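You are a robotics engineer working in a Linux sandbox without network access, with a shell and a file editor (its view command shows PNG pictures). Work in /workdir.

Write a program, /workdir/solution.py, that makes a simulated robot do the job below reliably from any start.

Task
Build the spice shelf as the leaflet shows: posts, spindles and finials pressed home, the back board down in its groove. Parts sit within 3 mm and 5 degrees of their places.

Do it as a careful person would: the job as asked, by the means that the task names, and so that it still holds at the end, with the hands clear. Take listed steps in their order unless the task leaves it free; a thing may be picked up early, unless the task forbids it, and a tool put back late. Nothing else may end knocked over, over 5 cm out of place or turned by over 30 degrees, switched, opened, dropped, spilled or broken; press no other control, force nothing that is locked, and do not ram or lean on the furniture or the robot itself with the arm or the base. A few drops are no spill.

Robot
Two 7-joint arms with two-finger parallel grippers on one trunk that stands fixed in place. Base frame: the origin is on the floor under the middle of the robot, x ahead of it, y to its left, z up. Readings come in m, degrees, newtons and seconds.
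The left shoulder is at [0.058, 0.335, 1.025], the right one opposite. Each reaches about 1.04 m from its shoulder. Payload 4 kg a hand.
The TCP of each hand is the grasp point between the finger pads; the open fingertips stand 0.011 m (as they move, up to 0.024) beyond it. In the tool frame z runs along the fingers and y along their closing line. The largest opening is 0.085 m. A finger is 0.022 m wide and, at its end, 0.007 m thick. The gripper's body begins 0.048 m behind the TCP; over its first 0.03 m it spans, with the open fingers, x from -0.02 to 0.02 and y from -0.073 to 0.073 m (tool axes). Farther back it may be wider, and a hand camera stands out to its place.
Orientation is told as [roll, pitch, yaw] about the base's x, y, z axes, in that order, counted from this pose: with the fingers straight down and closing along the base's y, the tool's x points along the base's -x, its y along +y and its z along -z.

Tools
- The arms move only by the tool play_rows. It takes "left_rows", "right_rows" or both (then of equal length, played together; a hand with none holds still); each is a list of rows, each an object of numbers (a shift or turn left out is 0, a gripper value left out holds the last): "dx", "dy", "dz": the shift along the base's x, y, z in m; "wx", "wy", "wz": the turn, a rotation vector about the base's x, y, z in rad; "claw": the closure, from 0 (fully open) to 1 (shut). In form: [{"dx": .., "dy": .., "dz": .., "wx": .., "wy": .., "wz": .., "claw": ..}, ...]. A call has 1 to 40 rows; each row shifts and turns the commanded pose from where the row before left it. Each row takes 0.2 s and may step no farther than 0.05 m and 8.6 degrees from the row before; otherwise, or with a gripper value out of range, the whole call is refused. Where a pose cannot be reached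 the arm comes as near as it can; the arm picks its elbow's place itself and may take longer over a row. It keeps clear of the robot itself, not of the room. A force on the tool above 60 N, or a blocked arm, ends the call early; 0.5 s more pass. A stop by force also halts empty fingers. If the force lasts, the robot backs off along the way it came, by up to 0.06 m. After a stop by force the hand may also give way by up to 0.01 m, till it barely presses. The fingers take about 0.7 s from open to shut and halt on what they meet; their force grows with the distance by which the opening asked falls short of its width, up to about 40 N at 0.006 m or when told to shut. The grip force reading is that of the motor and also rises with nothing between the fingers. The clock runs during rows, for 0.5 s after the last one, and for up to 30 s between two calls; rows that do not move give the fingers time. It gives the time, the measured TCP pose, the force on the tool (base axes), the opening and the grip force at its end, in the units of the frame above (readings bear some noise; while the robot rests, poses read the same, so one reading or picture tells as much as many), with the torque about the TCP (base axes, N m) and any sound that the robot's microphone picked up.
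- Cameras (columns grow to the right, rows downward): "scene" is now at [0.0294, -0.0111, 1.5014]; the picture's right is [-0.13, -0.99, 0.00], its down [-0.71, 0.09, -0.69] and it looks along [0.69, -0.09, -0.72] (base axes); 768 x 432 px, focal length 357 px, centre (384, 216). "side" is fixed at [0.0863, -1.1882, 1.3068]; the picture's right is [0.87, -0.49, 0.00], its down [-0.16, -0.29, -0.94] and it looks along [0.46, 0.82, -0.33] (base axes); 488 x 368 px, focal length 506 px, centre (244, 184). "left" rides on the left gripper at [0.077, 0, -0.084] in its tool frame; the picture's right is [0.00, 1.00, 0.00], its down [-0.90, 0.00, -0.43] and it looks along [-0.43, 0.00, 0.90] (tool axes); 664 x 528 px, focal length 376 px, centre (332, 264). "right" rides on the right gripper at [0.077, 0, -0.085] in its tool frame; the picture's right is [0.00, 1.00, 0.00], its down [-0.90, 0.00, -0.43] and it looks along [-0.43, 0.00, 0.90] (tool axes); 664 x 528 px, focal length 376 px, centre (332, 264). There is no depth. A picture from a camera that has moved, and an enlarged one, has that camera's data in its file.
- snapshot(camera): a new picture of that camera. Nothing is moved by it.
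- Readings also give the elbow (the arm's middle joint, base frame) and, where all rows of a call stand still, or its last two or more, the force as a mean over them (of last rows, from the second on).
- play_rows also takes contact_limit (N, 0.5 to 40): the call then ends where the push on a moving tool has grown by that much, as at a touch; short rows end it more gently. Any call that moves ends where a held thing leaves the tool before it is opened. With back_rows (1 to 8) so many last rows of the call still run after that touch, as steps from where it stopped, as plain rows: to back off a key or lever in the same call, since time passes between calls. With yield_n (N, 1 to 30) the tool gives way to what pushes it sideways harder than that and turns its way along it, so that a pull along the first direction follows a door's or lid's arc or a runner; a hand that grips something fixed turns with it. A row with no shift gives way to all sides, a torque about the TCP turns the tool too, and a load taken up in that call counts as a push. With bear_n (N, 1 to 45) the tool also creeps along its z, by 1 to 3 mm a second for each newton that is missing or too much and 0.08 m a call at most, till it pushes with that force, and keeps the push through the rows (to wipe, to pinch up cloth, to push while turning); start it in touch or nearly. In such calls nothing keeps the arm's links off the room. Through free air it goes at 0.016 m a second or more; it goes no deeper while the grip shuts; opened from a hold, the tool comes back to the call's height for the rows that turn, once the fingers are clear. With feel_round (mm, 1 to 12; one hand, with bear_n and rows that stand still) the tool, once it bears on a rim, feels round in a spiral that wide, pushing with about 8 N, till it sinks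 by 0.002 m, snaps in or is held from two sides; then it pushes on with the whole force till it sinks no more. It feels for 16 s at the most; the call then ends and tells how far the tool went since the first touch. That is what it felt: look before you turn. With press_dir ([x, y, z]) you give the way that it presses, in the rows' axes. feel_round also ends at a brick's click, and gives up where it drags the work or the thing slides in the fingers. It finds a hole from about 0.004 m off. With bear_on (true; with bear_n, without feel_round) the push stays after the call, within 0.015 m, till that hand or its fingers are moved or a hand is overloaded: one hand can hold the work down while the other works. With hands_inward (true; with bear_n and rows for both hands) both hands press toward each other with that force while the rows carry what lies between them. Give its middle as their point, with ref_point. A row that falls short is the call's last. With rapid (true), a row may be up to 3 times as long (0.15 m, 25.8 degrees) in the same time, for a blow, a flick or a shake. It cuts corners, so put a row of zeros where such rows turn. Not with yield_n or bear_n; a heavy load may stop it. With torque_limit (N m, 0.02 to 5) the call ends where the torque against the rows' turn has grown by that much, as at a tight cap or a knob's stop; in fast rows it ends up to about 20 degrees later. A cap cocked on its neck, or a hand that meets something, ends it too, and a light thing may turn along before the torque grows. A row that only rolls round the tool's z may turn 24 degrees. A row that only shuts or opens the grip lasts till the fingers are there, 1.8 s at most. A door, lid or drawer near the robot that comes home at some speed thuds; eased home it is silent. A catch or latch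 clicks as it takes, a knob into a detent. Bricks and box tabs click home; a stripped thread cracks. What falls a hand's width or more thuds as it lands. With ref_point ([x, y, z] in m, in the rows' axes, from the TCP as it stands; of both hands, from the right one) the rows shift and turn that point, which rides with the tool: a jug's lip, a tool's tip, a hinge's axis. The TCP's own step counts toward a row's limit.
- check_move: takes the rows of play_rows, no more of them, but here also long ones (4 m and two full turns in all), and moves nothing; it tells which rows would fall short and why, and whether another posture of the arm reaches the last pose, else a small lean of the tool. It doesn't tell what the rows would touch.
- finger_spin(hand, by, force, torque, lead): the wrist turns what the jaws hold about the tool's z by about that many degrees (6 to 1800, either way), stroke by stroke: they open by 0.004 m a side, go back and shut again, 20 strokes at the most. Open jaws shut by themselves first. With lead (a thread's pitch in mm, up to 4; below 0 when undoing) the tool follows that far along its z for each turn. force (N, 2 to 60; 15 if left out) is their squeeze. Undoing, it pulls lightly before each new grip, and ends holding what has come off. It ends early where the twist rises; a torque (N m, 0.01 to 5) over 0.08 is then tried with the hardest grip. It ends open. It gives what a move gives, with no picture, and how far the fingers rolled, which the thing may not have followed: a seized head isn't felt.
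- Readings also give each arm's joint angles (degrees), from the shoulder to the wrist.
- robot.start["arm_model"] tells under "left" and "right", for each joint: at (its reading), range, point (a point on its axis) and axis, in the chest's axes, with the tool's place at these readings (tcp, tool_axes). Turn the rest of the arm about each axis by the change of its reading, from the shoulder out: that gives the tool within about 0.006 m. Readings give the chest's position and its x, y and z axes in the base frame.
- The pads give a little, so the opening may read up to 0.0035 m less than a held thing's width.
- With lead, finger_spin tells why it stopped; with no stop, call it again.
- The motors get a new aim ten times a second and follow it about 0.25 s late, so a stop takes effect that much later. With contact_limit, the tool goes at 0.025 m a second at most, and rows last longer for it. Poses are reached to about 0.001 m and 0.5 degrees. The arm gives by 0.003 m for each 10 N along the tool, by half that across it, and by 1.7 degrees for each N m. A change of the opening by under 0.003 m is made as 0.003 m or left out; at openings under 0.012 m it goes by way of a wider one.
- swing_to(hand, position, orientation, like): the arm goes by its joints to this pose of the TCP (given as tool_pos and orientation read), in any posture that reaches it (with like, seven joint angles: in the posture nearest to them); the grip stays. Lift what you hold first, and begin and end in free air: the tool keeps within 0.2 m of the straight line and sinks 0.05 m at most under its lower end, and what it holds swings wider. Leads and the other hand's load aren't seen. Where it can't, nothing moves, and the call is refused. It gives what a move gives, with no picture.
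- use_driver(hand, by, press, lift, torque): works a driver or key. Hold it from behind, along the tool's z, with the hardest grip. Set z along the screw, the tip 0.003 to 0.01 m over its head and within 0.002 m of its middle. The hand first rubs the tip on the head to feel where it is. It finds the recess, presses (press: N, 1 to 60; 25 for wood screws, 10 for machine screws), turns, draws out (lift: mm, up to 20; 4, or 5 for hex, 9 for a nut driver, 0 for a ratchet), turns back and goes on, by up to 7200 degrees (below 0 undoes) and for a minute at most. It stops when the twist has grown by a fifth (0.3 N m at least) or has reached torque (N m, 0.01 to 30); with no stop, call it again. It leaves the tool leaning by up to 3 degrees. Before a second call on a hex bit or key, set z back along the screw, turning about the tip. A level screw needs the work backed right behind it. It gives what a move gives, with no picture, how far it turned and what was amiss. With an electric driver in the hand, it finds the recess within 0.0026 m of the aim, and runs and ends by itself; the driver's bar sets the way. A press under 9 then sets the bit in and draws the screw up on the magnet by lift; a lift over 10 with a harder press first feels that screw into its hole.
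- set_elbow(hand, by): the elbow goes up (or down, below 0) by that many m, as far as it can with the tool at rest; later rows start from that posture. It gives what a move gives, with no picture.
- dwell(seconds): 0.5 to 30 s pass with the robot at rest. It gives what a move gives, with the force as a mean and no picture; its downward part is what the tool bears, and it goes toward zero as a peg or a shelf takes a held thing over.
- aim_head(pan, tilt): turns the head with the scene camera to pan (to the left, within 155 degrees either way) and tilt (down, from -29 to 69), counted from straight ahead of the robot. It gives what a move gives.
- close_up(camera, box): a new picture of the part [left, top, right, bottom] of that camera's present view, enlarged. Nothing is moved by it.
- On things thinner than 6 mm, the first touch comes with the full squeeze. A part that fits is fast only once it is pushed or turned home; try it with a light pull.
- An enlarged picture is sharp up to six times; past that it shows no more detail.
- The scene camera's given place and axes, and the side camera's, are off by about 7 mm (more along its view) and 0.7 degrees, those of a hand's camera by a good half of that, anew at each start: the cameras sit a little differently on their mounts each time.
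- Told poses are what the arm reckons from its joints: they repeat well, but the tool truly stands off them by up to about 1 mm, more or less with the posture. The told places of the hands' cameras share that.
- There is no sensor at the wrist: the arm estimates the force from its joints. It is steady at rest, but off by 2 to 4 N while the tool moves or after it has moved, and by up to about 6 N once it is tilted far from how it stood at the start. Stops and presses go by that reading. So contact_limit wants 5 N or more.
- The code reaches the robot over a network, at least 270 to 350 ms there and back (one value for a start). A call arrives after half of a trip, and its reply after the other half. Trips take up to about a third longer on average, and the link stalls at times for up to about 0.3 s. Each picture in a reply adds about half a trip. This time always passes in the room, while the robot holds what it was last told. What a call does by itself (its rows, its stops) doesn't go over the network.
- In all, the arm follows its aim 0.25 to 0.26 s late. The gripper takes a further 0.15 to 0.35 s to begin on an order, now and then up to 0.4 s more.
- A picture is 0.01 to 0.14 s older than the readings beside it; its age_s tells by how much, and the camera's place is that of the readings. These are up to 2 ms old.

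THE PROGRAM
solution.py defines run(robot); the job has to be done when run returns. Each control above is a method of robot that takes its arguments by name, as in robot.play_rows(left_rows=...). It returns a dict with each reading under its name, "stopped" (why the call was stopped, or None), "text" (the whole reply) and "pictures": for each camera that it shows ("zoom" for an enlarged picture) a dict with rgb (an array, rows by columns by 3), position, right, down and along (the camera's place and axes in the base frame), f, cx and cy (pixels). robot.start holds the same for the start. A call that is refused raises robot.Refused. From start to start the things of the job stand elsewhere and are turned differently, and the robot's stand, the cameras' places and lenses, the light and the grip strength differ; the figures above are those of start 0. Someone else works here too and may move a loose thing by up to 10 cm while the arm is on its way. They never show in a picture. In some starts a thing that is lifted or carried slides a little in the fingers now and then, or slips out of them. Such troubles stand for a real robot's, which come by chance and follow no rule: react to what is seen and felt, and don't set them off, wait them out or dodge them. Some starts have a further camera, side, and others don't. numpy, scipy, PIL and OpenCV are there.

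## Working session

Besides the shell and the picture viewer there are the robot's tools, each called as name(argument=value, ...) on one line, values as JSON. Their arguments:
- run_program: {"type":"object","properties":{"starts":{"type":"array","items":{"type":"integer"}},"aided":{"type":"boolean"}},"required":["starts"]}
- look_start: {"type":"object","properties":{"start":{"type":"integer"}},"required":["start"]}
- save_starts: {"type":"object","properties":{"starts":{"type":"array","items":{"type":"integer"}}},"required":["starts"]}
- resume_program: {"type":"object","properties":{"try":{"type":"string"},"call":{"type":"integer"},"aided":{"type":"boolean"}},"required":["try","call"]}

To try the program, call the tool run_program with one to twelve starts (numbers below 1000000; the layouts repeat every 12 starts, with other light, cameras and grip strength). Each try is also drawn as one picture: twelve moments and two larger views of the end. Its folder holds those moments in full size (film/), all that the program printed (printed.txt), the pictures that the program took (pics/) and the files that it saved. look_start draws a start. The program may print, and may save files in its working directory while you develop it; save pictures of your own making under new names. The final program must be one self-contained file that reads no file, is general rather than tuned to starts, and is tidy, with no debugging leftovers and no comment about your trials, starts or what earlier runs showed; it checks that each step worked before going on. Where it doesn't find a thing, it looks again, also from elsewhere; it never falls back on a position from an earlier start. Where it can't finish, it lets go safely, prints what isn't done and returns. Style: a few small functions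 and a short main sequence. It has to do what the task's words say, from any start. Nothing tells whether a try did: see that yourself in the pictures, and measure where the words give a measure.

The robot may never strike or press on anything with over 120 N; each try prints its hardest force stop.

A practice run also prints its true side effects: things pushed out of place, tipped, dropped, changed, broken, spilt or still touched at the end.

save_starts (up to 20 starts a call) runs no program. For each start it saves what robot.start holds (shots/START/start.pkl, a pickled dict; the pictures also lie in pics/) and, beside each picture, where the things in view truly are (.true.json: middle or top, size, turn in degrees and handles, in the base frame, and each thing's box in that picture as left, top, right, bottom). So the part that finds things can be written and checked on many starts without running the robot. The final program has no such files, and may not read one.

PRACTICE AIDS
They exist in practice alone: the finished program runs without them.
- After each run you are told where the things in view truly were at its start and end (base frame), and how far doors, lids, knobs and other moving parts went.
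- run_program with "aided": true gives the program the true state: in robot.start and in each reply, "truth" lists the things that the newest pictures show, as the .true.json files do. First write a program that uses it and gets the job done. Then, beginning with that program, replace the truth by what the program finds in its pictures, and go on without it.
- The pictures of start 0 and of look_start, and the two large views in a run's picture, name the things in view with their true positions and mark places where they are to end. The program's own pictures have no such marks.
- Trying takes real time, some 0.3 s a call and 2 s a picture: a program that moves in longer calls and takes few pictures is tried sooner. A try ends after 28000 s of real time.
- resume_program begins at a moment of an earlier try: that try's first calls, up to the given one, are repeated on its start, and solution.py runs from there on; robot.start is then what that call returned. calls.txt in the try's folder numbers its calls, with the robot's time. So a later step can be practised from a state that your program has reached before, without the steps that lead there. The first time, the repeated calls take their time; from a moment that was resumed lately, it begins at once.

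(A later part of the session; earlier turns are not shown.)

```bash
cd /workdir && cat src/c_parts.py
```

```text
# ---------------------------------------------------------------- the turned parts

class Kind:
    """A part's shape in its own frame. solids: convex pieces, by their corners; boxes: they take it
    in; tint: its brightness, redness and yellowness (least, most) over those of the tray."""

    def __init__(self, name, solids, boxes, tint=()):
        self.name, self.solids, self.boxes, self.tint = name, np.array(solids), np.array(boxes), np.array(tint)
        self.length, self.centre = np.ptp(self.solids, axis=(0, 1)).max(), self.solids[..., 2].mean()
        self.points = np.array([point for box in self.boxes.reshape(-1, 3, 2) for point in itertools.product(
            *(np.linspace(low, high, 2 + int((high - low) / 0.016)) for low, high in box))])

    def middle(self, pose):
        return apply(pose, Z * self.centre)


class Turned(Kind):
    """profile: (height, radius) in mm from the lower end; pin: how far that end goes into its
    hole; grips: heights at which it may be held; sockets: places where it can stand."""

    def __init__(self, name, count, profile, pin, grips, sockets, tint):
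        height, radius = np.array(profile).T / 1e3
        rings = radius[:, None, None] * [heading(a) for a in range(0, 360, 15)] + height[:, None, None] * Z
        r, thin, top = radius.max(), radius[-2 if pin else -1], height[-1]
        super().__init__(name, np.concatenate([rings[:-1], rings[1:]], 1),
                         [(-r, r, -r, r, pin, min(pin + SHOULDER, top)), (-thin, thin, -thin, thin, 0, top)], tint)
        along = np.linspace(0, top, 200)
        self.centre = np.average(along, weights=np.interp(along, height, radius) ** 2)
        self.count, self.pin, self.grips, self.sockets, self.radius = count, pin, grips, sockets, r
        along = np.arange(0.003, top - 0.002, 0.001)
        self.stations = along - self.centre
        self.radii = np.where((along > pin) & (along < pin + SHOULDER), r, thin)
        self.core = np.c_[np.outer(along, Z), np.interp(along, height, radius)]

    def standing(self, point):
        return frame(p=point - self.pin * Z)

    def laid(self, middle, azimuth, slope=0.0):
        level = heading(azimuth)
        axis, across = unit(level + slope * Z), np.cross(Z, level)
        return frame(np.stack([np.cross(across, axis), across, axis], 1), middle - axis * self.centre)

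    def lying(self, point, azimuth):
        """Its pose with its middle over a point, bridging whatever is under it. A pin passes under the rail."""
        points = point + self.stations[:, None] * heading(azimuth)
        rail = np.where((self.radii == self.radius) & (self.pin > 0), floor_under(points, [RAIL_FLOOR]), TABLE)
        least = np.maximum(floor_under(points), rail) + self.radii
        behind, ahead = np.ix_(self.stations < 0, self.stations > 0)
        slope = (least[ahead] - least[behind]) / (self.stations[ahead] - self.stations[behind])
        height = least[behind] - slope * self.stations[behind]
        return self.laid(np.r_[point[:2], height.max()], azimuth, slope.flat[height.argmax()])


POST = Turned(
    "post", 2, pin=0.009, grips=(0.04, 0.046, 0.032, 0.024, 0.052, 0.013), sockets=HOLES[[8, 0]],
    profile=[(0, 3.3), (1.8, 4.75), (9, 4.75), (9, 10), (17, 10), (20, 8), (31.5, 9.8), (43, 8), (46, 10),
             (54, 10), (54, 4), (73, 4), (76, 2.3)],
    tint=[(-9, 9), (0.08, 0.6), (-0.25, 0.3)])
SPINDLE = Turned(
    "spindle", 7, pin=0.009, grips=(0.03, 0.025, 0.052, 0.011), sockets=np.r_[SPINDLE_RESTS, HOLES],
    profile=[(0, 1.7), (2, 3), (9, 3), (9, 6.5), (13, 6.5), (15, 4.6), (19, 6), (25, 6.8), (34, 5.9),
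             (45.5, 4.4), (49.5, 6.5), (54, 6.5), (54, 3), (60.5, 3), (63, 1.6)],
    tint=[(-0.8, 9), (-0.18, 0.0), (-0.23, -0.025)])
FINIAL = Turned(
    "finial", 2, pin=0.0, grips=(0.0125,), sockets=POST.sockets + (SHOULDER + RAIL_THICKNESS) * Z,
    profile=[(0, 8), (3, 8), (4, 7.2), (8.5, 9.3), (12.5, 10), (17.5, 8.7), (22, 5)],
    tint=[(-9, 9), (-0.2, 0.4), (0.3, 3.0)])
SPINDLE_ROW = Kind("spindles", [solid for hole in HOLES[1:-1] for solid in apply(SPINDLE.standing(hole), SPINDLE.solids)],
                   SPINDLE.boxes, SPINDLE.tint)
RAIL = Kind("rail", [corners(-0.01, 0.01, -0.176, 0.176, 0, RAIL_THICKNESS)], [(-0.01, 0.01, -0.176, 0.176, 0, RAIL_THICKNESS)])
BOARD = Kind("back board", [[(x, 0.165 * y, z) for x in (-0.004, 0.004) for y in np.linspace(-1, 1, 13)
                             for z in (0, 0.066 + 0.022 * np.cos(y * np.pi / 2))]],
             [(-0.004, 0.004, -y, y, 0, top) for y, top in ((0.165, 0.074), (0.125, 0.083), (0.07, 0.088))],
             [(-9, 9), (-0.45, -0.15), (-0.17, 0.25)])


class Part:
    def __init__(self, kind, pose):
        self.kind, self.pose, self.built = kind, pose, False

    @property
    def middle(self):
        return self.kind.middle(self.pose)

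    @property
    def level(self):
        """False if it leans on a step, or lies so near one that it may."""
        axis = apply(self.pose, np.outer(np.linspace(-0.004, self.kind.length + 0.004, 30), Z))
        rise = floor_under(axis, np.r_[FLOORS, [RAIL_FLOOR]]).max() - floor_under(self.middle)
        return self.pose[2, 2] > 0.9 or (abs(self.pose[2, 2]) < 0.01 and rise <= 0)


def covered(view, solids):
    """The pixels that some convex solids cover: the window round them, and a mask of it."""
    uv = view.project(solids)
    low = np.clip(uv.min((0, 1)) - 12, 0, view.size - 2).astype(int)
    high = np.clip(uv.max((0, 1)) + 12, low + 2, view.size).astype(int)
    fine = np.zeros(4 * (high - low)[::-1], np.uint8)
    for points in np.clip(4 * (uv - low), -3e4, 3e4).astype(np.int32):
        cv2.fillConvexPoly(fine, cv2.convexHull(points), 255)
    mask = cv2.resize(fine, tuple((high - low).tolist()), interpolation=cv2.INTER_AREA)
    return np.s_[low[1]:high[1], low[0]:high[0]], mask / np.float32(255)


def region(view, solids):
    whole = np.zeros(view.rgb.shape[:2], bool)
    window, mask = covered(view, solids)
    whole[window] = mask > 0
    return whole


def slopes(image, blur):
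    """Each pixel's squared slope, and the cosine and sine of twice its direction times that."""
    image = cv2.GaussianBlur(image.astype(np.float32), (0, 0), blur)
    gx, gy = (np.atleast_3d(cv2.Sobel(image, -1, *order, scale=1 / 8)) for order in ((1, 0), (0, 1)))
    xx, yy, xy = ((a * b).sum(-1) for a, b in ((gx, gx), (gy, gy), (gx, gy)))
    return xx + yy, np.stack([xx - yy, 2 * xy], -1)


class Evidence:
    """What a picture says for and against a part at a pose: by its colour and by its outline.
    A post has the colour of the shelf and the holders; on those it shows as a rough patch."""

    def __init__(self, view, kind):
        self.view, self.kind = view, kind
        tint = tints(cv2.GaussianBlur(view.rgb, (0, 0), 1.0)) - view.tray_tint
        inside = np.minimum(tint - kind.tint[:, 0], kind.tint[:, 1] - tint).min(-1)
        self.votes = np.clip(inside / 0.04, -1, 1).astype(np.float32)
        if kind is FINIAL:
            self.votes = cv2.morphologyEx(self.votes, cv2.MORPH_CLOSE, np.ones((int(view.f / 75) | 1,) * 2))
        weights, blur = ((0.5, 3, 3), 1.6) if kind is SPINDLE else ((1, 2, 1), 1.2)
        power, directions = slopes(tints(view.rgb) * weights, blur)
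        if kind is POST:
            rough = cv2.morphologyEx(np.sqrt(power), cv2.MORPH_CLOSE, np.ones((int(0.0045 * view.f / view.eye[2]) | 1,) * 2))
            most = np.where(region(view, PLAIN_OAK) & ~view.hidden, np.clip(rough / 0.012 - 2, -1, 1), ~region(view, OAK))
            self.votes = np.minimum(self.votes, most)
        self.votes[view.hidden & ((self.votes < 0) | (kind is SPINDLE))] = 0
        self.edges = directions / (cv2.dilate(power, np.ones((5, 5))) + 0.015 ** 2)[..., None]

    def outline(self, pose):
        return covered(self.view, apply(pose, self.kind.solids))

    def terms(self, pose):
        """The sum of the colour votes and the length of outline that lies on edges; the most of both."""
        window, mask = self.outline(pose)
        power, directions = slopes(mask, 1.2)
        length = np.sqrt(power)
        along = (directions * self.edges[window]).sum(-1) / (length + 1e-3)
        return np.array([[(self.votes[window] * mask).sum(), along.sum()], [mask.sum(), length.sum()]])

    def score(self, pose):
        middle = self.kind.middle(pose)
        weight = 0.012 * self.view.f / np.linalg.norm(middle - self.view.eye)
        return self.terms(pose)[0] @ (1, weight)

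    def quality(self, pose):
        found, most = self.terms(pose)
        return found / (most + 1)

    def accepts(self, pose):
        colour, edge = self.quality(pose)
        print('      q', self.kind.name, mm(self.kind.middle(pose)), pose[:3, 2].round(2), round(colour, 2), round(edge, 2)) #dev
        return min(colour, edge) > 0.28 and colour + 3 * edge > 1.4 and self.view.shows(self.kind.middle(pose), border=15)

    def blank(self, part):
        """Takes a part that is accounted for out of the picture."""
        window, mask = covered(self.view, apply(part.pose, part.kind.solids))
        hidden = cv2.dilate(mask, np.ones((5, 5))) > 0
        self.votes[window][hidden], self.edges[window][hidden] = 0, 0

    def likeness(self, azimuth):
        """For each pixel, roughly how well a part fits that lies there and points this way."""
        middle = self.view.spot(self.view.centre, 0)
        window, mask = self.outline(self.kind.laid(middle, azimuth))
        power, directions = slopes(mask, 1.2)
        length = np.sqrt(power)
        kernel = np.dstack([mask / mask.sum(), 3 * directions / (length[..., None] + 1e-3) / length.sum()])
        anchor = (self.view.centre - (window[1].start, window[0].start)).astype(int).tolist()
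        return sum(cv2.filter2D(image, -1, kernel[..., i].copy(), anchor=anchor, borderType=cv2.BORDER_CONSTANT)
                   for i, image in enumerate([self.votes, *cv2.split(self.edges)]))

    def refine(self, pose):
        """Slides and turns a part on the level till it fits best."""
        steps = np.r_[np.zeros((1, 3)), np.diag([0.002, 0.002, 0.003 / self.kind.length])]
        for size in (1, 0.3):
            fit = minimize(lambda v: -self.score(nudged(self.kind, pose, *v)), np.zeros(3), method="Nelder-Mead",
                           options={"initial_simplex": steps * size, "maxfev": 45})
            pose = nudged(self.kind, pose, *fit.x)
        return pose


def nudged(kind, pose, dx, dy, spin):
    return shifted(pivoted(pose, spin * Z, kind.middle(pose)), (dx, dy, 0))


def settled(view, kind, pixel, azimuth):
    """The pose of a lying part whose middle a pixel shows."""
    height = kind.radius
    for _ in range(3):
        pose = kind.lying(view.spot(pixel, height), azimuth)
        height = kind.middle(pose)[2]
    return pose


def fitted(evidence, pose):
    """Fits a part to the picture from a pose; one that lies is laid anew on what is under it."""
    view, kind = evidence.view, evidence.kind
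    pose = evidence.refine(pose)
    if pose[2, 2] > 0.9:
        return pose
    azimuth = np.degrees(np.arctan2(pose[1, 2], pose[0, 2]))
    return evidence.refine(settled(view, kind, view.project(kind.middle(pose)), azimuth))


def detect(evidence):
    """All the parts of a kind that a picture from above shows."""
    view, kind, found = evidence.view, evidence.kind, []

    def consider(seeds):
        pose = max((fitted(evidence, seed) for seed in seeds), key=evidence.score)
        if evidence.accepts(pose):
            found.append(Part(kind, pose))
            evidence.blank(found[-1])

    for socket in kind.sockets[view.shows(kind.sockets)]:
        if evidence.quality(kind.standing(socket)) @ (1, 3) > 0.7:
            consider([kind.standing(socket)])
    azimuths = np.arange(0, 360, 10 if kind.pin else 45)
    maps = np.array([evidence.likeness(azimuth) for azimuth in azimuths])
    likely = maps.max(0)
    for _ in range(10):
        row, column = np.unravel_index(likely.argmax(), likely.shape)
        if likely[row, column] < 0.7:
            break
        pixel, azimuth = np.array([column, row]) + 0.5, azimuths[maps[:, row, column].argmax()]
        print('      peak', kind.name, pixel, likely[row, column].round(2)) #dev
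        cv2.circle(likely, (int(column), int(row)), int(2.5 * view.f * kind.radius / view.eye[2]), 0, -1)
        seeds = [settled(view, kind, pixel, azimuth + spin) for spin in range(0, 360, 180 if kind.pin else 90)]
        middle = kind.middle(seeds[0])
        if middle[0] < 0.16:
            consider(seeds + ([] if kind.pin else [kind.standing(middle - kind.radius * Z)]))
    return found
```

```bash
cd /workdir && cat src/d_arm.py src/e_plan.py
```

```text
# ---------------------------------------------------------------- one arm

UPPER_ARM, FOREARM, WRIST_TO_TCP = 0.4208, 0.3143, 0.3095
REACH, FULL_REACH, OPEN = 0.727, 0.736, 0.085
CAMERA = frame(np.array([[0, -0.9029, -0.43], [1, 0, 0], [0, -0.43, 0.9029]]), (0.077, 0, -0.0845))
PAD_CORNER = np.array([0.011, 0.0441, -0.0262])
TOOL_DOWN = np.diag([-1.0, 1, -1])


def wrapped(angle):
    return (angle + np.pi) % (2 * np.pi) - np.pi


def fingertip(width):
    return np.interp(width, [0, 0.02, 0.04, 0.06, OPEN], [0.024, 0.0235, 0.0218, 0.0182, 0.011])


def hand_balls(width):
    """Balls (x, y, z, radius) in the tool's frame that take in the hand; the larger ones with room to spare."""
    h, tip = width / 2, fingertip(width)
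    half = [(x, y, tip, 0) for x in np.linspace(-0.011, 0.011, 4) for y in (h, h + 0.007)]
    half += [(x, h + 0.0065, tip - z, 0.0065) for x in (-0.0055, 0.0055) for z in (0.011, 0.019, 0.027, 0.035)]
    half += [(0, h + 0.014, tip - 0.05, 0.017), (0, max(0.035, h + 0.012), tip - 0.072, 0.024), (0, 0.035, -0.08, 0.024),
             (0, 0.013, -0.07, 0.022), (0.055, 0.027, -0.152, 0.028)]
    middle = [(0, 0, -0.105, 0.044), (-0.04, 0, -0.097, 0.03), (0.08, 0, -0.092, 0.03)]
    middle += [(0, 0, -z, 0.055) for z in np.arange(0.15, 0.34, 0.045)]
    return np.r_[half, np.multiply(half, (1, -1, 1, 1)), middle]


def hand_mask(view, tool, width):
    """The pixels of a hand's own picture that its fingers may cover."""
    mask, balls = np.zeros(view.rgb.shape[:2], np.uint8), hand_balls(width)
    balls = balls[(balls[:, 2] > -0.075)]
    points = apply(tool, balls[:, :3])
    for point, uv, radius in zip(points, view.project(points), balls[:, 3]):
        size = view.f * max(radius, 0.002) / np.linalg.norm(point - view.eye)
        cv2.circle(mask, (int(uv[0]), int(uv[1])), int(1.2 * size), 1, -1)
    return mask > 0


def find_pad(view, camera, side):
    """The pixel of the corner at which an open finger's bright metal meets its dark pad."""
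    ends = view.project(PAD_CORNER * (1, side, 1) + np.array([0.03 * Z, 0 * Z, -0.005 * X]), camera)
    rim = np.concatenate([np.linspace(a, b, 12)[1:-1] for a, b in zip(ends, ends[1:])])
    outward = np.repeat(unit(np.diff(ends, axis=0))[:, ::-1] * (side, -side), 10, 0)
    shifts = grid((-18, -18), (18, 18), 0, 0.3).reshape(-1, 1, 3)[..., :2]
    light = np.log(view.rgb.min(-1) + 20)
    rise = view.sample(rim + shifts + outward, light) - view.sample(rim + shifts - outward, light)
    return ends[1] + shifts[rise.reshape(-1, 2, 10).mean(2).clip(0).prod(1).argmax(), 0]


def sighting(point, R, distance):
    """The tool's pose, with axes R, in which the hand camera looks at a point from that far."""
    camera = frame(R) @ CAMERA
    return frame(R, point - camera[:3, 3] - camera[:3, 2] * distance)


class Arm:
    """Moves one arm and takes its pictures, all in the kit's frame."""

    def __init__(self, robot, side, kit):
        self.robot, self.side, self.kit = robot, side, kit
        self.sign = 1 if side == "left" else -1
        self.reading = robot.start
        self.mount = np.eye(4)
        self.tray_tint = None
        self.heard, self.load, self.hold, self.picked = "", None, None, None
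        self.base_shoulder = np.add(robot.start["chest position"], robot.start["arm_model"][side]["point"][1])
        self.base_aim = self.base_pose

    def read(self, name):
        return np.array(self.reading[f"{self.side}_{name}"])

    @property
    def base_pose(self):
        R = Rotation.from_euler("xyz", self.read("orientation"), degrees=True).as_matrix()
        return frame(R @ TOOL_DOWN, self.read("tool_pos"))

    @property
    def pose(self):
        return inverse(self.kit) @ self.base_pose

    @property
    def aim(self):
        """Where the tool would be with no load on it."""
        return inverse(self.kit) @ self.base_aim

    @property
    def shoulder(self):
        return apply(inverse(self.kit), self.base_shoulder)

    @property
    def force(self):
        return self.read("ft_force") @ self.kit[:3, :3]

    @property
    def width(self):
        return float(self.read("grip_width"))

    @property
    def held(self):
        """The pose of the part in the fingers."""
        return self.pose @ self.hold

    @property
    def snapped(self):
        """Whether a part has been heard to snap home, and not to pop out again."""
        return self.heard.rfind("snap") > self.heard.rfind("pop")

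    @property
    def balls(self):
        """Balls that take in the hand and what it holds."""
        points = apply(self.hold, self.load.kind.points) if self.load else np.zeros((0, 3))
        return np.r_[hand_balls(self.width), np.pad(points, ((0, 0), (0, 1)))]

    @property
    def rest(self):
        """A pose beside the kit, out of the other arm's way."""
        azimuth = self.bearing(np.zeros(3)) + 25 * self.sign
        return frame(leaning(azimuth, 0), (self.shoulder + 0.38 * heading(azimuth)) * (1, 1, 0) + 0.28 * Z)

    def bearing(self, point):
        out = point - self.shoulder
        return np.degrees(np.arctan2(out[1], out[0]))

    def strain(self, poses, reach=REACH):
        """How awkward each pose is for the arm; infinite where it is out of reach."""
        x, z = poses[..., :3, 0], poses[..., :3, 2]
        wrist = poses[..., :3, 3] - WRIST_TO_TCP * z - self.shoulder
        far = np.linalg.norm(wrist, axis=-1)
        ahead = wrist / far[..., None]
        across = unit(np.cross(Z, ahead))
        bend = np.clip((far ** 2 + FOREARM ** 2 - UPPER_ARM ** 2) / (2 * far * FOREARM), -1, 1)[..., None]
        forearm = ahead * bend - np.cross(ahead, across) * np.sqrt(1 - bend ** 2)
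        pitch = (forearm * z).sum(-1)
        neutral = -across + ((across * z).sum(-1) / (1.001 + pitch))[..., None] * (forearm + z)
        roll = abs(np.degrees(np.arctan2((x * neutral).sum(-1), (poses[..., :3, 1] * neutral).sum(-1))))
        cost = (np.maximum(far - 0.69, 0) / 0.03) ** 2 + (np.maximum(0.42 - far, 0) / 0.1) ** 2 + (roll / 130) ** 4
        return np.where((far < reach) & (far > 0.3) & (pitch > -0.25) & (roll < 150), cost, np.inf)

    def within_reach(self, T):
        """The pose, drawn level toward the shoulder as far as the arm's length calls for."""
        reach = T[:3, 3] - WRIST_TO_TCP * T[:3, 2] - self.shoulder
        most = np.sqrt(max(REACH ** 2 - reach[2] ** 2, 0.01))
        return shifted(T, reach * (1, 1, 0) * min(most / np.hypot(*reach[:2]) - 1, 0))

    def roll_of(self, T):
        """The tool's lean, and its turn from the camera pointing away from the shoulder."""
        axis = np.cross(-Z, T[:3, 2])
        lean = axis * np.arccos(np.clip(-T[2, 2], -1, 1)) / max(np.linalg.norm(axis), 1e-9)
        camera, out = turn(-lean) @ T[:3, 0], T[:3, 3] - WRIST_TO_TCP * T[:3, 2] - self.shoulder
        bearing = np.arctan2(out[1], out[0])
        return lean, bearing + wrapped(np.arctan2(camera[1], camera[0]) - bearing)

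    def line(self, start, end, speed):
        """Poses 0.2 s apart from start to end; the wrist never rolls past its stop."""
        (lean0, yaw0), (lean1, yaw1) = self.roll_of(start), self.roll_of(end)
        if np.linalg.norm(rotvec(start[:3, :3].T @ end[:3, :3])) < 0.6:
            yaw1 = yaw0 + wrapped(yaw1 - yaw0)
        shift = end[:3, 3] - start[:3, 3]
        angle = np.linalg.norm(lean1 - lean0) + abs(yaw1 - yaw0)
        steps = int(np.ceil(max(np.linalg.norm(shift) / (0.2 * speed), angle / 0.14, 1e-6)))
        return [frame(turn(lean0 + s * (lean1 - lean0)) @ leaning(np.degrees(yaw0 + s * (yaw1 - yaw0)), 0),
                      start[:3, 3] + s * shift) for s in np.arange(1, steps + 1) / steps]

    def call(self, rows, **options):
        self.reading = self.robot.play_rows(**{f"{self.side}_rows": rows}, **options)
        self.heard += self.reading["text"]
        if self.load and (self.width < 0.004 or "left the tool" in self.reading["text"]):
            show(self, '    play DROPPED') #dev
            self.load, self.base_aim = None, self.base_pose
            raise Dropped("a part slipped out of the fingers")

    def play(self, poses, loaded=False, **options):
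        """Follows the poses; False if the robot stopped on the way. Unless the tool ends loaded,
        the next move is reckoned from where it came to rest."""
        for first in range(0, len(poses), 40):
            path = [self.base_aim] + [self.kit @ T for T in poses[first:first + 40]]
            steps = (np.r_[b[:3, 3] - a[:3, 3], rotvec(b[:3, :3] @ a[:3, :3].T)] for a, b in zip(path, path[1:]))
            self.call([dict(zip(("dx", "dy", "dz", "wx", "wy", "wz"), step.tolist())) for step in steps], **options)
            self.base_aim = path[-1]
            if self.reading["stopped"]:
                break
        show(self, '    play') #dev
        if self.reading["stopped"] or not loaded:
            self.base_aim = self.base_pose
        return not self.reading["stopped"]

    def move(self, *targets, speed=0.15, **options):
        poses = [self.aim]
        for target in targets:
            poses += self.line(poses[-1], target, speed)
        return self.play(poses[1:] + poses[-1:] * 2, **options)

    def probe(self, shift, force):
        """Goes straight on till the push has grown by a force; True if it came to that."""
        start, along = self.aim, unit(shift)
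        if self.move(shifted(start, shift), loaded=True, contact_limit=force):
            return False
        self.base_aim = self.kit @ shifted(start, along * ((self.pose - start)[:3, 3] @ along))
        return True

    def feel(self, force, radius):
        """Bears down and feels round for a hole; True if it found one."""
        self.call([{}] * 10, bear_n=force, feel_round=radius, press_dir=[0, 0, -1])
        self.base_aim = self.base_pose
        show(self, '    feel') #dev
        return self.snapped or "it sank" in self.reading["text"]

    def push(self, force, floor):
        """Presses down bit by bit, giving way to side loads, till a snap is heard, or the push has
        grown by a force, or the tool is down at a height; then eases off. True if it snapped."""
        free = self.force
        for _ in range(20):
            load = self.force - free
            print('      push', load.round(1), mm(self.pose[:3, 3] - (0, 0, floor)), mm(self.aim[:3, 3] - self.pose[:3, 3])) #dev
            if self.snapped or load[2] > force or self.pose[2, 3] < floor:
                break
            self.play([shifted(self.aim, 0.0003 * load * (1, 1, 0) - 0.003 * Z)] * 3, loaded=True)
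        self.play([self.pose] * 3)
        return self.snapped

    def pull(self, shift, force):
        """Draws the load upward bit by bit, on a straight line however the arm gives; False if it sticks."""
        start, free = self.pose[:3, 3], self.force
        for _ in range(20):
            done = (self.pose[2, 3] - start[2]) / shift[2]
            astray = self.pose[:3, 3] - start - done * shift
            print('      pull', (self.force - free).round(1), round(done, 2), mm(astray), mm(self.aim[:3, 3] - self.pose[:3, 3]), round(self.width * 1e3, 1), self.read('joint angles')[3]) #dev
            if done >= 1 or (free - self.force)[2] > force:
                break
            self.play([shifted(self.aim, 0.004 * unit(shift) - astray)] * 3, loaded=True)
        self.play([self.pose] * 3)
        return done >= 1

    def rise(self, by=0.045):
        self.move(self.within_reach(shifted(self.pose, by * Z)), speed=0.1)

    def grip(self, width):
        self.call([{"claw": float(np.clip(1 - width / OPEN, 0, 1))}])
        show(self, '    grip') #dev

    def swing(self, target):
        """Goes to a pose in free air by the joints, and ends with the elbow up."""
        T = self.kit @ target
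        out = T[:3, 3] - self.base_shoulder
        like = [-self.sign * float(np.degrees(np.arctan2(out[1], out[0]))), 20, 0, 85, 0, 75, 0]
        angles = Rotation.from_matrix(T[:3, :3] @ TOOL_DOWN).as_euler("xyz", degrees=True)
        self.reading = self.robot.swing_to(hand=self.side, position=T[:3, 3].tolist(),
                                           orientation=angles.tolist(), like=like)
        self.base_aim = self.base_pose
        show(self, '    swing') #dev

    def look(self):
        reply = self.robot.snapshot(camera=self.side)
        view = View(reply["pictures"][self.side])
        view.told[:3, 3] = self.read("tool_pos") + view.told[:3, :3] @ CAMERA[:3, :3].T @ CAMERA[:3, 3]
        view.pose = inverse(self.kit) @ view.told @ self.mount
        view.hidden, view.tray_tint = hand_mask(view, self.pose, self.width), self.tray_tint
        record(self, view, reply) #dev
        return view

    def adjust(self, sightings, pads=()):
        """Fits the kit's pose and the camera's mount to the holes and the pads that some pictures show.
        Gives the misfit that is left."""
        def poses(v):
            return self.kit @ frame(turn(v[3] * Z), v[:3]), frame(turn(v[7:]), v[4:7])

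        def misses(v):
            kit, mount = poses(v)
            pixels = [view.project(holes, inverse(kit) @ view.told @ mount) - uv for view, holes, uv in sightings]
            pixels += [2 * (view.project([corner], CAMERA @ mount) - uv) for view, corner, uv in pads]
            return np.r_[np.concatenate(pixels).ravel() / 0.4, v[4:7] / 0.004, v[7:] / 0.005]

        fit = least_squares(misses, np.zeros(10), x_scale=1e-3, loss="soft_l1")
        self.kit, self.mount = poses(fit.x)
        print('  adjust', [len(s[1]) for s in sightings], self.kit[:3, 3], np.degrees(rotvec(self.kit[:3, :3]))[2].round(2), mm(self.mount[:3, 3]), np.percentile(abs(fit.fun), 80).round(2), 'CAL' if pads else '') #dev
        return np.percentile(abs(fit.fun), 80)

# ---------------------------------------------------------------- room, holds and ways

def room(poses, balls, parts):
    """For each pose, how near the balls that it carries come to the parts and the fixtures."""
    points = (balls[:, :3] @ poses[:, :3, :3].transpose(0, 2, 1) + poses[:, None, :3, 3]).astype(np.float32)
    least = np.full(len(poses), 0.05)
    for pose, boxes in [(np.eye(4), np.insert(FIXTURES, 4, -0.3, axis=1))] + [(p.pose, p.kind.boxes) for p in parts]:
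        local = np.moveaxis(apply(inverse(pose).astype(np.float32), points), -1, 0)
        for box in boxes.astype(np.float32).reshape(-1, 3, 2):
            out = [np.maximum(low - axis, axis - high) for axis, (low, high) in zip(local, box)]
            distance = np.sqrt(sum(np.maximum(o, 0) ** 2 for o in out)) + np.minimum(np.max(out, 0), 0)
            least = np.minimum(least, (distance - balls[:, 3]).min(1))
    return least


class Holds:
    """Ways to hold a part: the tool's poses in the part's frame with a cost for each, the width
    of the grip and the opening before it. spins are the turns that leave the part as it was."""

    def __init__(self, rated, width, opening, spins=(0,), reach=REACH, lift=0.05):
        self.poses, self.costs = np.array([pose for pose, _ in rated]), np.array([cost for _, cost in rated])
        self.width, self.opening, self.reach, self.lift = width, opening, reach, lift
        self.spins = np.array([frame(turn(spin * Z)) for spin in np.radians(spins)])


def pinch(point, along, closing, width, aside, inset):
    """The tool's pose that has a point on its pads, aside of their middle and inset from their tips."""
    R = np.stack([np.cross(closing, along), closing, along], 1)
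    return frame(R, point - R @ (aside, 0, fingertip(width) - inset))


PAD_SPOTS = [(0, 0.012), (0, 0.008), (0, 0.005), (0.003, 0.008), (-0.003, 0.008),
             (0.005, 0.0055), (-0.005, 0.0055), (0.007, 0.0035), (-0.007, 0.0035)]


def side_holds(kind):
    width, rated = 2 * kind.radius, []
    for angle, flip, (rank, grip), (aside, inset) in itertools.product(
            np.radians(np.arange(0, 151, 10)), (1, -1), enumerate(kind.grips), PAD_SPOTS):
        along = -np.sin(angle) * X - np.cos(angle) * Z
        rated.append((pinch(grip * Z, along, flip * Y, width, aside, inset), 0.3 * rank + (0.006 / inset) ** 2))
    return Holds(rated, width, width + 0.011, range(0, 360, 10))


def end_holds(kind):
    """Grips on both ends of a part; a finial is round enough to be gripped aslant, too."""
    rated = [(pinch(kind.length / 2 * Z, X, np.cos(angle) * Z + np.sin(angle) * Y, kind.length, aside, inset),
              1.5 + (0.006 / inset) ** 2)
             for angle in np.radians(np.arange(0, 360, 180 if kind.pin else 20)) for aside, inset in PAD_SPOTS]
    return Holds(rated, kind.length, min(kind.length + 0.011, OPEN), range(0, 360, 10))


def top_holds(kind):
    """The shut fingers' ends on the top of a part."""
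    rated = [(pinch(kind.length * Z, -np.sin(angle) * X - np.cos(angle) * Z, Y, 0, 0, 0), (angle / 0.1) ** 2)
             for angle in np.radians([0, 5, 10, 15])]
    return Holds(rated, 0, 0, range(0, 360, 10))


def drag_holds(kind):
    """The shut fingers' ends on the side of a part."""
    rated = []
    for grip, lean, roll, aside in itertools.product(
            kind.grips, np.radians([-25, 0, 25]), np.radians(np.arange(0, 360, 30)), (0, 0.006, -0.006)):
        along = np.sin(lean) * Z - np.cos(lean) * X
        rated.append((pinch(grip * Z + kind.radius * X, along, turn(roll * along) @ Y, 0, aside, 0),
                      40 * abs(grip - kind.centre) + 100 * abs(aside) + abs(lean)))
    return Holds(rated, 0, 0, range(0, 360, 10))


def strip_grips(points, width, inset):
    """Grips across the rail or the back board, with the hand leaning along it."""
    return [(pinch(point, np.sin(angle) * Y - np.cos(angle) * Z, flip * X, width, 0, inset), (point[1] / 0.02) ** 2)
            for point in points for angle in np.radians(np.arange(-50, 51, 5)) for flip in (1, -1)]


RAIL_HOLDS = Holds(strip_grips([RAIL_THICKNESS / 2 * Z], 0.02, 0.009), 0.02, 0.034)
BOARD_HOLDS = Holds(strip_grips([np.array([0, y, 0.079]) for y in np.linspace(-0.04, 0.04, 9)], 0.008, 0.013),
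                    0.008, 0.036, reach=FULL_REACH, lift=0)


def best_spins(arm, pose, holds, parts, wanted=True):
    """For each hold on a part at a pose, the cost of the easiest pose of the tool, and that pose."""
    tools = pose @ holds.spins[None] @ holds.poses[:, None]
    down, slant = -tools[..., 2, 2], abs(tools[..., 2, 1])
    costs = np.full(down.shape, np.inf)
    open_to = (down > 0.45) & (slant < 0.27) & np.reshape(wanted, (-1, 1))
    raised = tools[open_to] + np.pad(holds.lift * Z[:, None], ((0, 1), (3, 0)))
    costs[open_to] = np.maximum(arm.strain(tools[open_to], holds.reach), arm.strain(raised, holds.reach))
    costs += 1.5 * (1 - down) + (slant / 0.2) ** 2
    open_to = np.isfinite(costs)
    if open_to.any():
        closed = hand_balls(holds.width)
        gap = room(tools[open_to], np.r_[hand_balls(holds.opening), closed[closed[:, 3] == 0]], parts)
        costs[open_to] += np.where(gap > 0.001, 0.0015 / np.maximum(gap, 0.001), np.inf)
    return costs.min(1), tools[np.arange(len(tools)), costs.argmin(1)]


class Plan:
    """The cheapest way for an arm to take a part to one of some goals; each goal has a cost of its own."""

    def __init__(self, arm, part, holds, goals, others):
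        self.arm, self.part, self.holds, self.start, self.cost = arm, part, holds, part.pose, np.inf
        picking, picks = best_spins(arm, part.pose, holds, others)
        for goal, extra in goals if np.isfinite(picking).any() else []:
            placing, places = best_spins(arm, goal, holds, others, np.isfinite(picking))
            costs = holds.costs + picking + placing + extra
            if costs.min() < self.cost:
                self.cost, self.goal = costs.min(), goal
                self.pick, self.place = picks[costs.argmin()], places[costs.argmin()]

    def placing(self):
        """The tool's pose that has the held part at its goal."""
        spun = self.place @ inverse(self.pick) @ self.start
        return frame(spun[:3, :3], self.goal[:3, 3]) @ inverse(self.arm.hold)


def cheapest(plans):
    plan = min(plans, key=lambda plan: plan.cost, default=None)
    return plan if plan and np.isfinite(plan.cost) else None


def way(arm, target, parts):
    """The lowest way to a target that keeps clear of things: straight up, across, straight down."""
    start, balls = arm.pose, arm.balls
    for height in np.arange(min(start[2, 3], target[2, 3]), 0.35, 0.01):
        up, over = (shifted(T, Z * max(height - T[2, 3], 0)) for T in (start, target))
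        if room(np.array([arm.within_reach(T) for T in [up] + arm.line(up, over, 0.05)]), balls, parts).min() > 0.012:
            break
    return [arm.within_reach(T) for T in arm.line(start, up, 0.1) + arm.line(up, over, 0.18) + arm.line(over, target, 0.1)]
```

```bash
cd /workdir && cat src/f_bench.py
```

```text
# ---------------------------------------------------------------- the bench

LOOKOUTS = [np.array([x, y, TRAY]) for x, y in ((-0.01, -0.3), (-0.19, -0.2), (-0.19, 0.1), (-0.01, 0), (-0.01, 0.3),
                                                  (-0.19, 0.38), (-0.12, -0.48), (0.1, -0.2), (0.1, 0.2))]


class Bench:
    """The arms, and what is known of the parts."""

    def __init__(self, robot):
        kit = find_kit(robot)
        self.arms, self.busy = [Arm(robot, side, kit) for side in ("left", "right")], None
        self.lost_at = LOOKOUTS[0]
        self.rail, self.board = Part(RAIL, frame(p=RAIL_REST)), Part(BOARD, frame(p=BOARD_REST))
        self.parts = [self.rail, self.board] + [Part(SPINDLE, SPINDLE.standing(p)) for p in SPINDLE_RESTS]

    def prepare(self):
        for arm in self.arms:
            arm.swing(arm.rest)
        self.arms = [arm for arm in self.arms if np.linalg.norm(arm.shoulder[:2]) < 0.88]
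        for arm in self.arms:
            self.use(arm)
            if not any(self.calibrate(arm, y) for y in (0.03, 0.07, -0.01)):
                raise Unfinished("the shelf's holes can't be made out")
        for kind in (POST, FINIAL):
            self.search(kind)
        for p in self.parts[9:]: print('FOUND', p.kind.name, mm(p.kind.middle(p.pose)), p.pose[:3,2].round(2)) #dev

    def others(self, part):
        return [other for other in self.parts if other is not part]

    def loose(self, kind):
        return [part for part in self.parts if part.kind is kind and not part.built]

    def use(self, arm):
        """Sends the other arm aside."""
        if self.busy not in (None, arm):
            self.travel(self.busy, self.busy.rest)
        self.busy = arm

    def travel(self, arm, target):
        for _ in range(2):
            poses = way(arm, target, self.others(arm.load))
            if arm.play(poses + poses[-1:] * 2):
                return
            arm.rise()
        raise Unfinished("something is in the arm's way")

    def viewpoint(self, arm, point, distance):
        """The cost and the pose of the best look straight down on a point."""
        poses = np.array([sighting(point, leaning(arm.bearing(point) + swing, tilt), distance)
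                          for tilt in (25, 32, 40, 48) for swing in (0, -30, 30, -60, 60)])
        costs = arm.strain(poses) + 0.1 * np.arange(len(poses))
        costs[room(poses, hand_balls(OPEN), self.parts) < 0.012] = np.inf
        return costs.min(), poses[costs.argmin()]

    def look_down(self, point, distance=0.3):
        """A picture from over a point, or None if neither hand gets there."""
        costs = [self.viewpoint(arm, point, distance)[0] + 1.5 * (arm is not self.busy)
                 + 3 * np.linalg.norm(point - arm.shoulder) for arm in self.arms]
        if not np.isfinite(min(costs)):
            return None
        arm = self.arms[int(np.argmin(costs))]
        self.use(arm)
        self.travel(arm, self.viewpoint(arm, point, distance)[1])
        if arm.width < 0.08:
            arm.grip(OPEN)
        return arm.look()

    def calibrate(self, arm, aside):
        """Finds the kit and the camera's mount exactly, from the shelf's holes seen from three sides."""
        point, sightings, arm.mount = np.array([-0.045, aside * arm.sign, 0]), [], np.eye(4)
        for swing, tilt, distance in ((0, 22, 0.27), (75, 25, 0.21), (-75, 25, 0.21)):
            self.travel(arm, sighting(point, leaning(arm.bearing(point) + swing, tilt), distance))
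            view = arm.look()
            if not sightings:
                arm.kit = arm.kit @ match_holes(view)
                view.pose = inverse(arm.kit) @ view.told
                tray = grid((-0.095, -0.15), (-0.07, 0.15), TRAY, 0.003)
                arm.tray_tint = np.median(view.sample(view.project(tray), tints(view.rgb))[view.shows(tray)], 0)
            sightings.append((view, *find_holes(view, HOLES, HOLE_RADII, 0.014)))
            if len(sightings[-1][1]) < 3:
                return False
            arm.adjust(sightings)
        pads = [(view, PAD_CORNER * (1, side, 1),
                 np.median([find_pad(each, CAMERA @ arm.mount, side) for each, _, _ in sightings], 0)) for side in (1, -1)]
        miss = arm.adjust(sightings, pads)
        for other in self.arms[self.arms.index(arm) + 1:]:
            other.kit = arm.kit
        return miss < 2.5

    def follow(self, motion, view):
        """Takes account of the kit having slid on the table."""
        motion = frame(turn(rotvec(motion[:3, :3]) * Z), motion[:3, 3] * (1, 1, 0))
        print('  follow', mm(motion[:2, 3]), np.degrees(rotvec(motion[:3, :3]))[2].round(2)) #dev
        view.pose = inverse(motion) @ view.pose
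        for arm in self.arms:
            arm.kit = arm.kit @ motion

    def register(self, view):
        """Follows the kit by the open holes of the shelf, or by those of the rail once that is on."""
        holes, radii = (apply(self.rail.pose, RAIL_HOLES), RAIL_RADII) if self.rail.built else (HOLES, HOLE_RADII)
        filled = [part.pose[1, 3] for part in self.parts if part.built and (part.kind is POST or not self.rail.built)]
        free = np.array([all(abs(y - other) > 0.01 for other in filled) for y in HOLE_Y])
        for search in (0.01, 0.018):
            seen, pixels = find_holes(view, holes[free], radii[free], search)
            print('  holes', len(seen)) #dev
            if len(seen):
                return self.follow(fit_holes(view, seen, pixels, [0.003, 0.003, 0.0007, 0, 0, 0.003]), view)

    def evidence(self, view, kind, sought=None):
        evidence = Evidence(view, kind)
        for part in self.others(sought):
            if part.kind is kind or part.built:
                evidence.blank(part)
        return evidence

    def missing(self, kind):
        return sum(part.kind is kind for part in self.parts) < kind.count

    def search(self, kind):
        """Looks over the bench, beginning where a part was last lost, till all of a kind are accounted for."""
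        for point in [self.lost_at] + sorted(LOOKOUTS, key=lambda point: np.linalg.norm(point - self.lost_at)):
            if not self.missing(kind):
                break
            if view := self.look_down(point):
                self.register(view)
                for each in filter(self.missing, (POST, SPINDLE, FINIAL)):
                    self.parts += detect(self.evidence(view, each))
                    for p in self.loose(each): truth_of(self.busy, p) #dev

    def forget(self, part, near):
        self.parts.remove(part)
        self.lost_at = near * (1, 1, 0)

    def locate(self, part, view):
        """Updates a part's pose from a picture; False if that doesn't show it there."""
        evidence = self.evidence(view, part.kind, part)
        if found := evidence.accepts(pose := fitted(evidence, part.pose)):
            part.pose = pose
        truth_of(self.busy, part, found) #dev
        return found

    def staging(self, part, seat):
        """Free places on the tray where a part can be laid, each with the cost of building it in from there."""
        kind, others = part.kind, self.others(part)
        spots = np.array([frame(p=p) for p in grid((-0.1, -0.37), (0.11, 0.38), TRAY + 0.045, 0.01).reshape(-1, 3)])
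        ring = np.array([np.r_[r * heading(a) - 0.039 * Z, 0] for a in range(0, 360, 15) for r in (0.01, 0.02, 0.03, 0.04)])
        free = spots[room(spots, ring, others) > 0.0055][:, :3, 3] - 0.045 * Z
        goals = []
        for arm in self.arms:
            spot = min(free, key=lambda p: abs(np.linalg.norm(p - arm.shoulder) - 0.65) + 0.3 * abs(p[1] - part.pose[1, 3]))
            for swing in range(-90, 91, 30):
                laid = Part(kind, kind.lying(spot, arm.bearing(spot) + 180 + swing))
                if laid.level:
                    goals.append((laid.pose, Plan(arm, laid, side_holds(kind), [(seat, 0)], others).cost))
        return [goal for goal in goals if np.isfinite(goal[1])]

    def direct(self, part, holds, seat):
        return cheapest(Plan(arm, part, holds, [(seat, 0.5 * (arm is not self.busy))], self.others(part))
                        for arm in self.arms)

    def plan(self, part, seat):
        """How to build a part in, or else how to lay it on the tray so that this can be done."""
        plan = self.direct(part, side_holds(part.kind), seat)
        if plan and plan.cost < 8 and part.level:
            return plan
        goals = [(pose, cost + 1) for pose, cost in self.staging(part, seat)]
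        plans = [Plan(arm, part, holds(part.kind), goals, self.others(part))
                 for arm in self.arms for holds in (side_holds, end_holds)]
        return cheapest(plans + [plan] * bool(plan and part.level)) or plan

    def plan_drag(self, part):
        """How to draw a part that is hemmed in to a place where it can be gripped."""
        kind, others, ahead = part.kind, self.others(part), unit(part.pose[:3, 2] * (1, 1, 0) + 1e-6 * X)
        for distance in (0.015, 0.03, 0.05):
            goals = [shifted(part.pose, turn(a * Z) @ ahead * distance) for a in np.radians(np.arange(0, 360, 20))]
            goals = [(goal, min(best_spins(arm, goal, holds(kind), others)[0].min()
                                for arm in self.arms for holds in (side_holds, end_holds)))
                     for goal in goals if room(np.linspace(part.pose, goal, 8), kind.core, others).min() > -0.003]
            if plan := cheapest(Plan(arm, part, drag_holds(kind), goals, others) for arm in self.arms):
                return plan

    def approach(self, plan):
        """Brings the hand over a part and gives a picture from there."""
        showplan(plan) #dev
        self.use(plan.arm)
        plan.arm.grip(plan.holds.opening)
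        self.travel(plan.arm, shifted(plan.pick, 0.05 * Z))
        return plan.arm.look()
```

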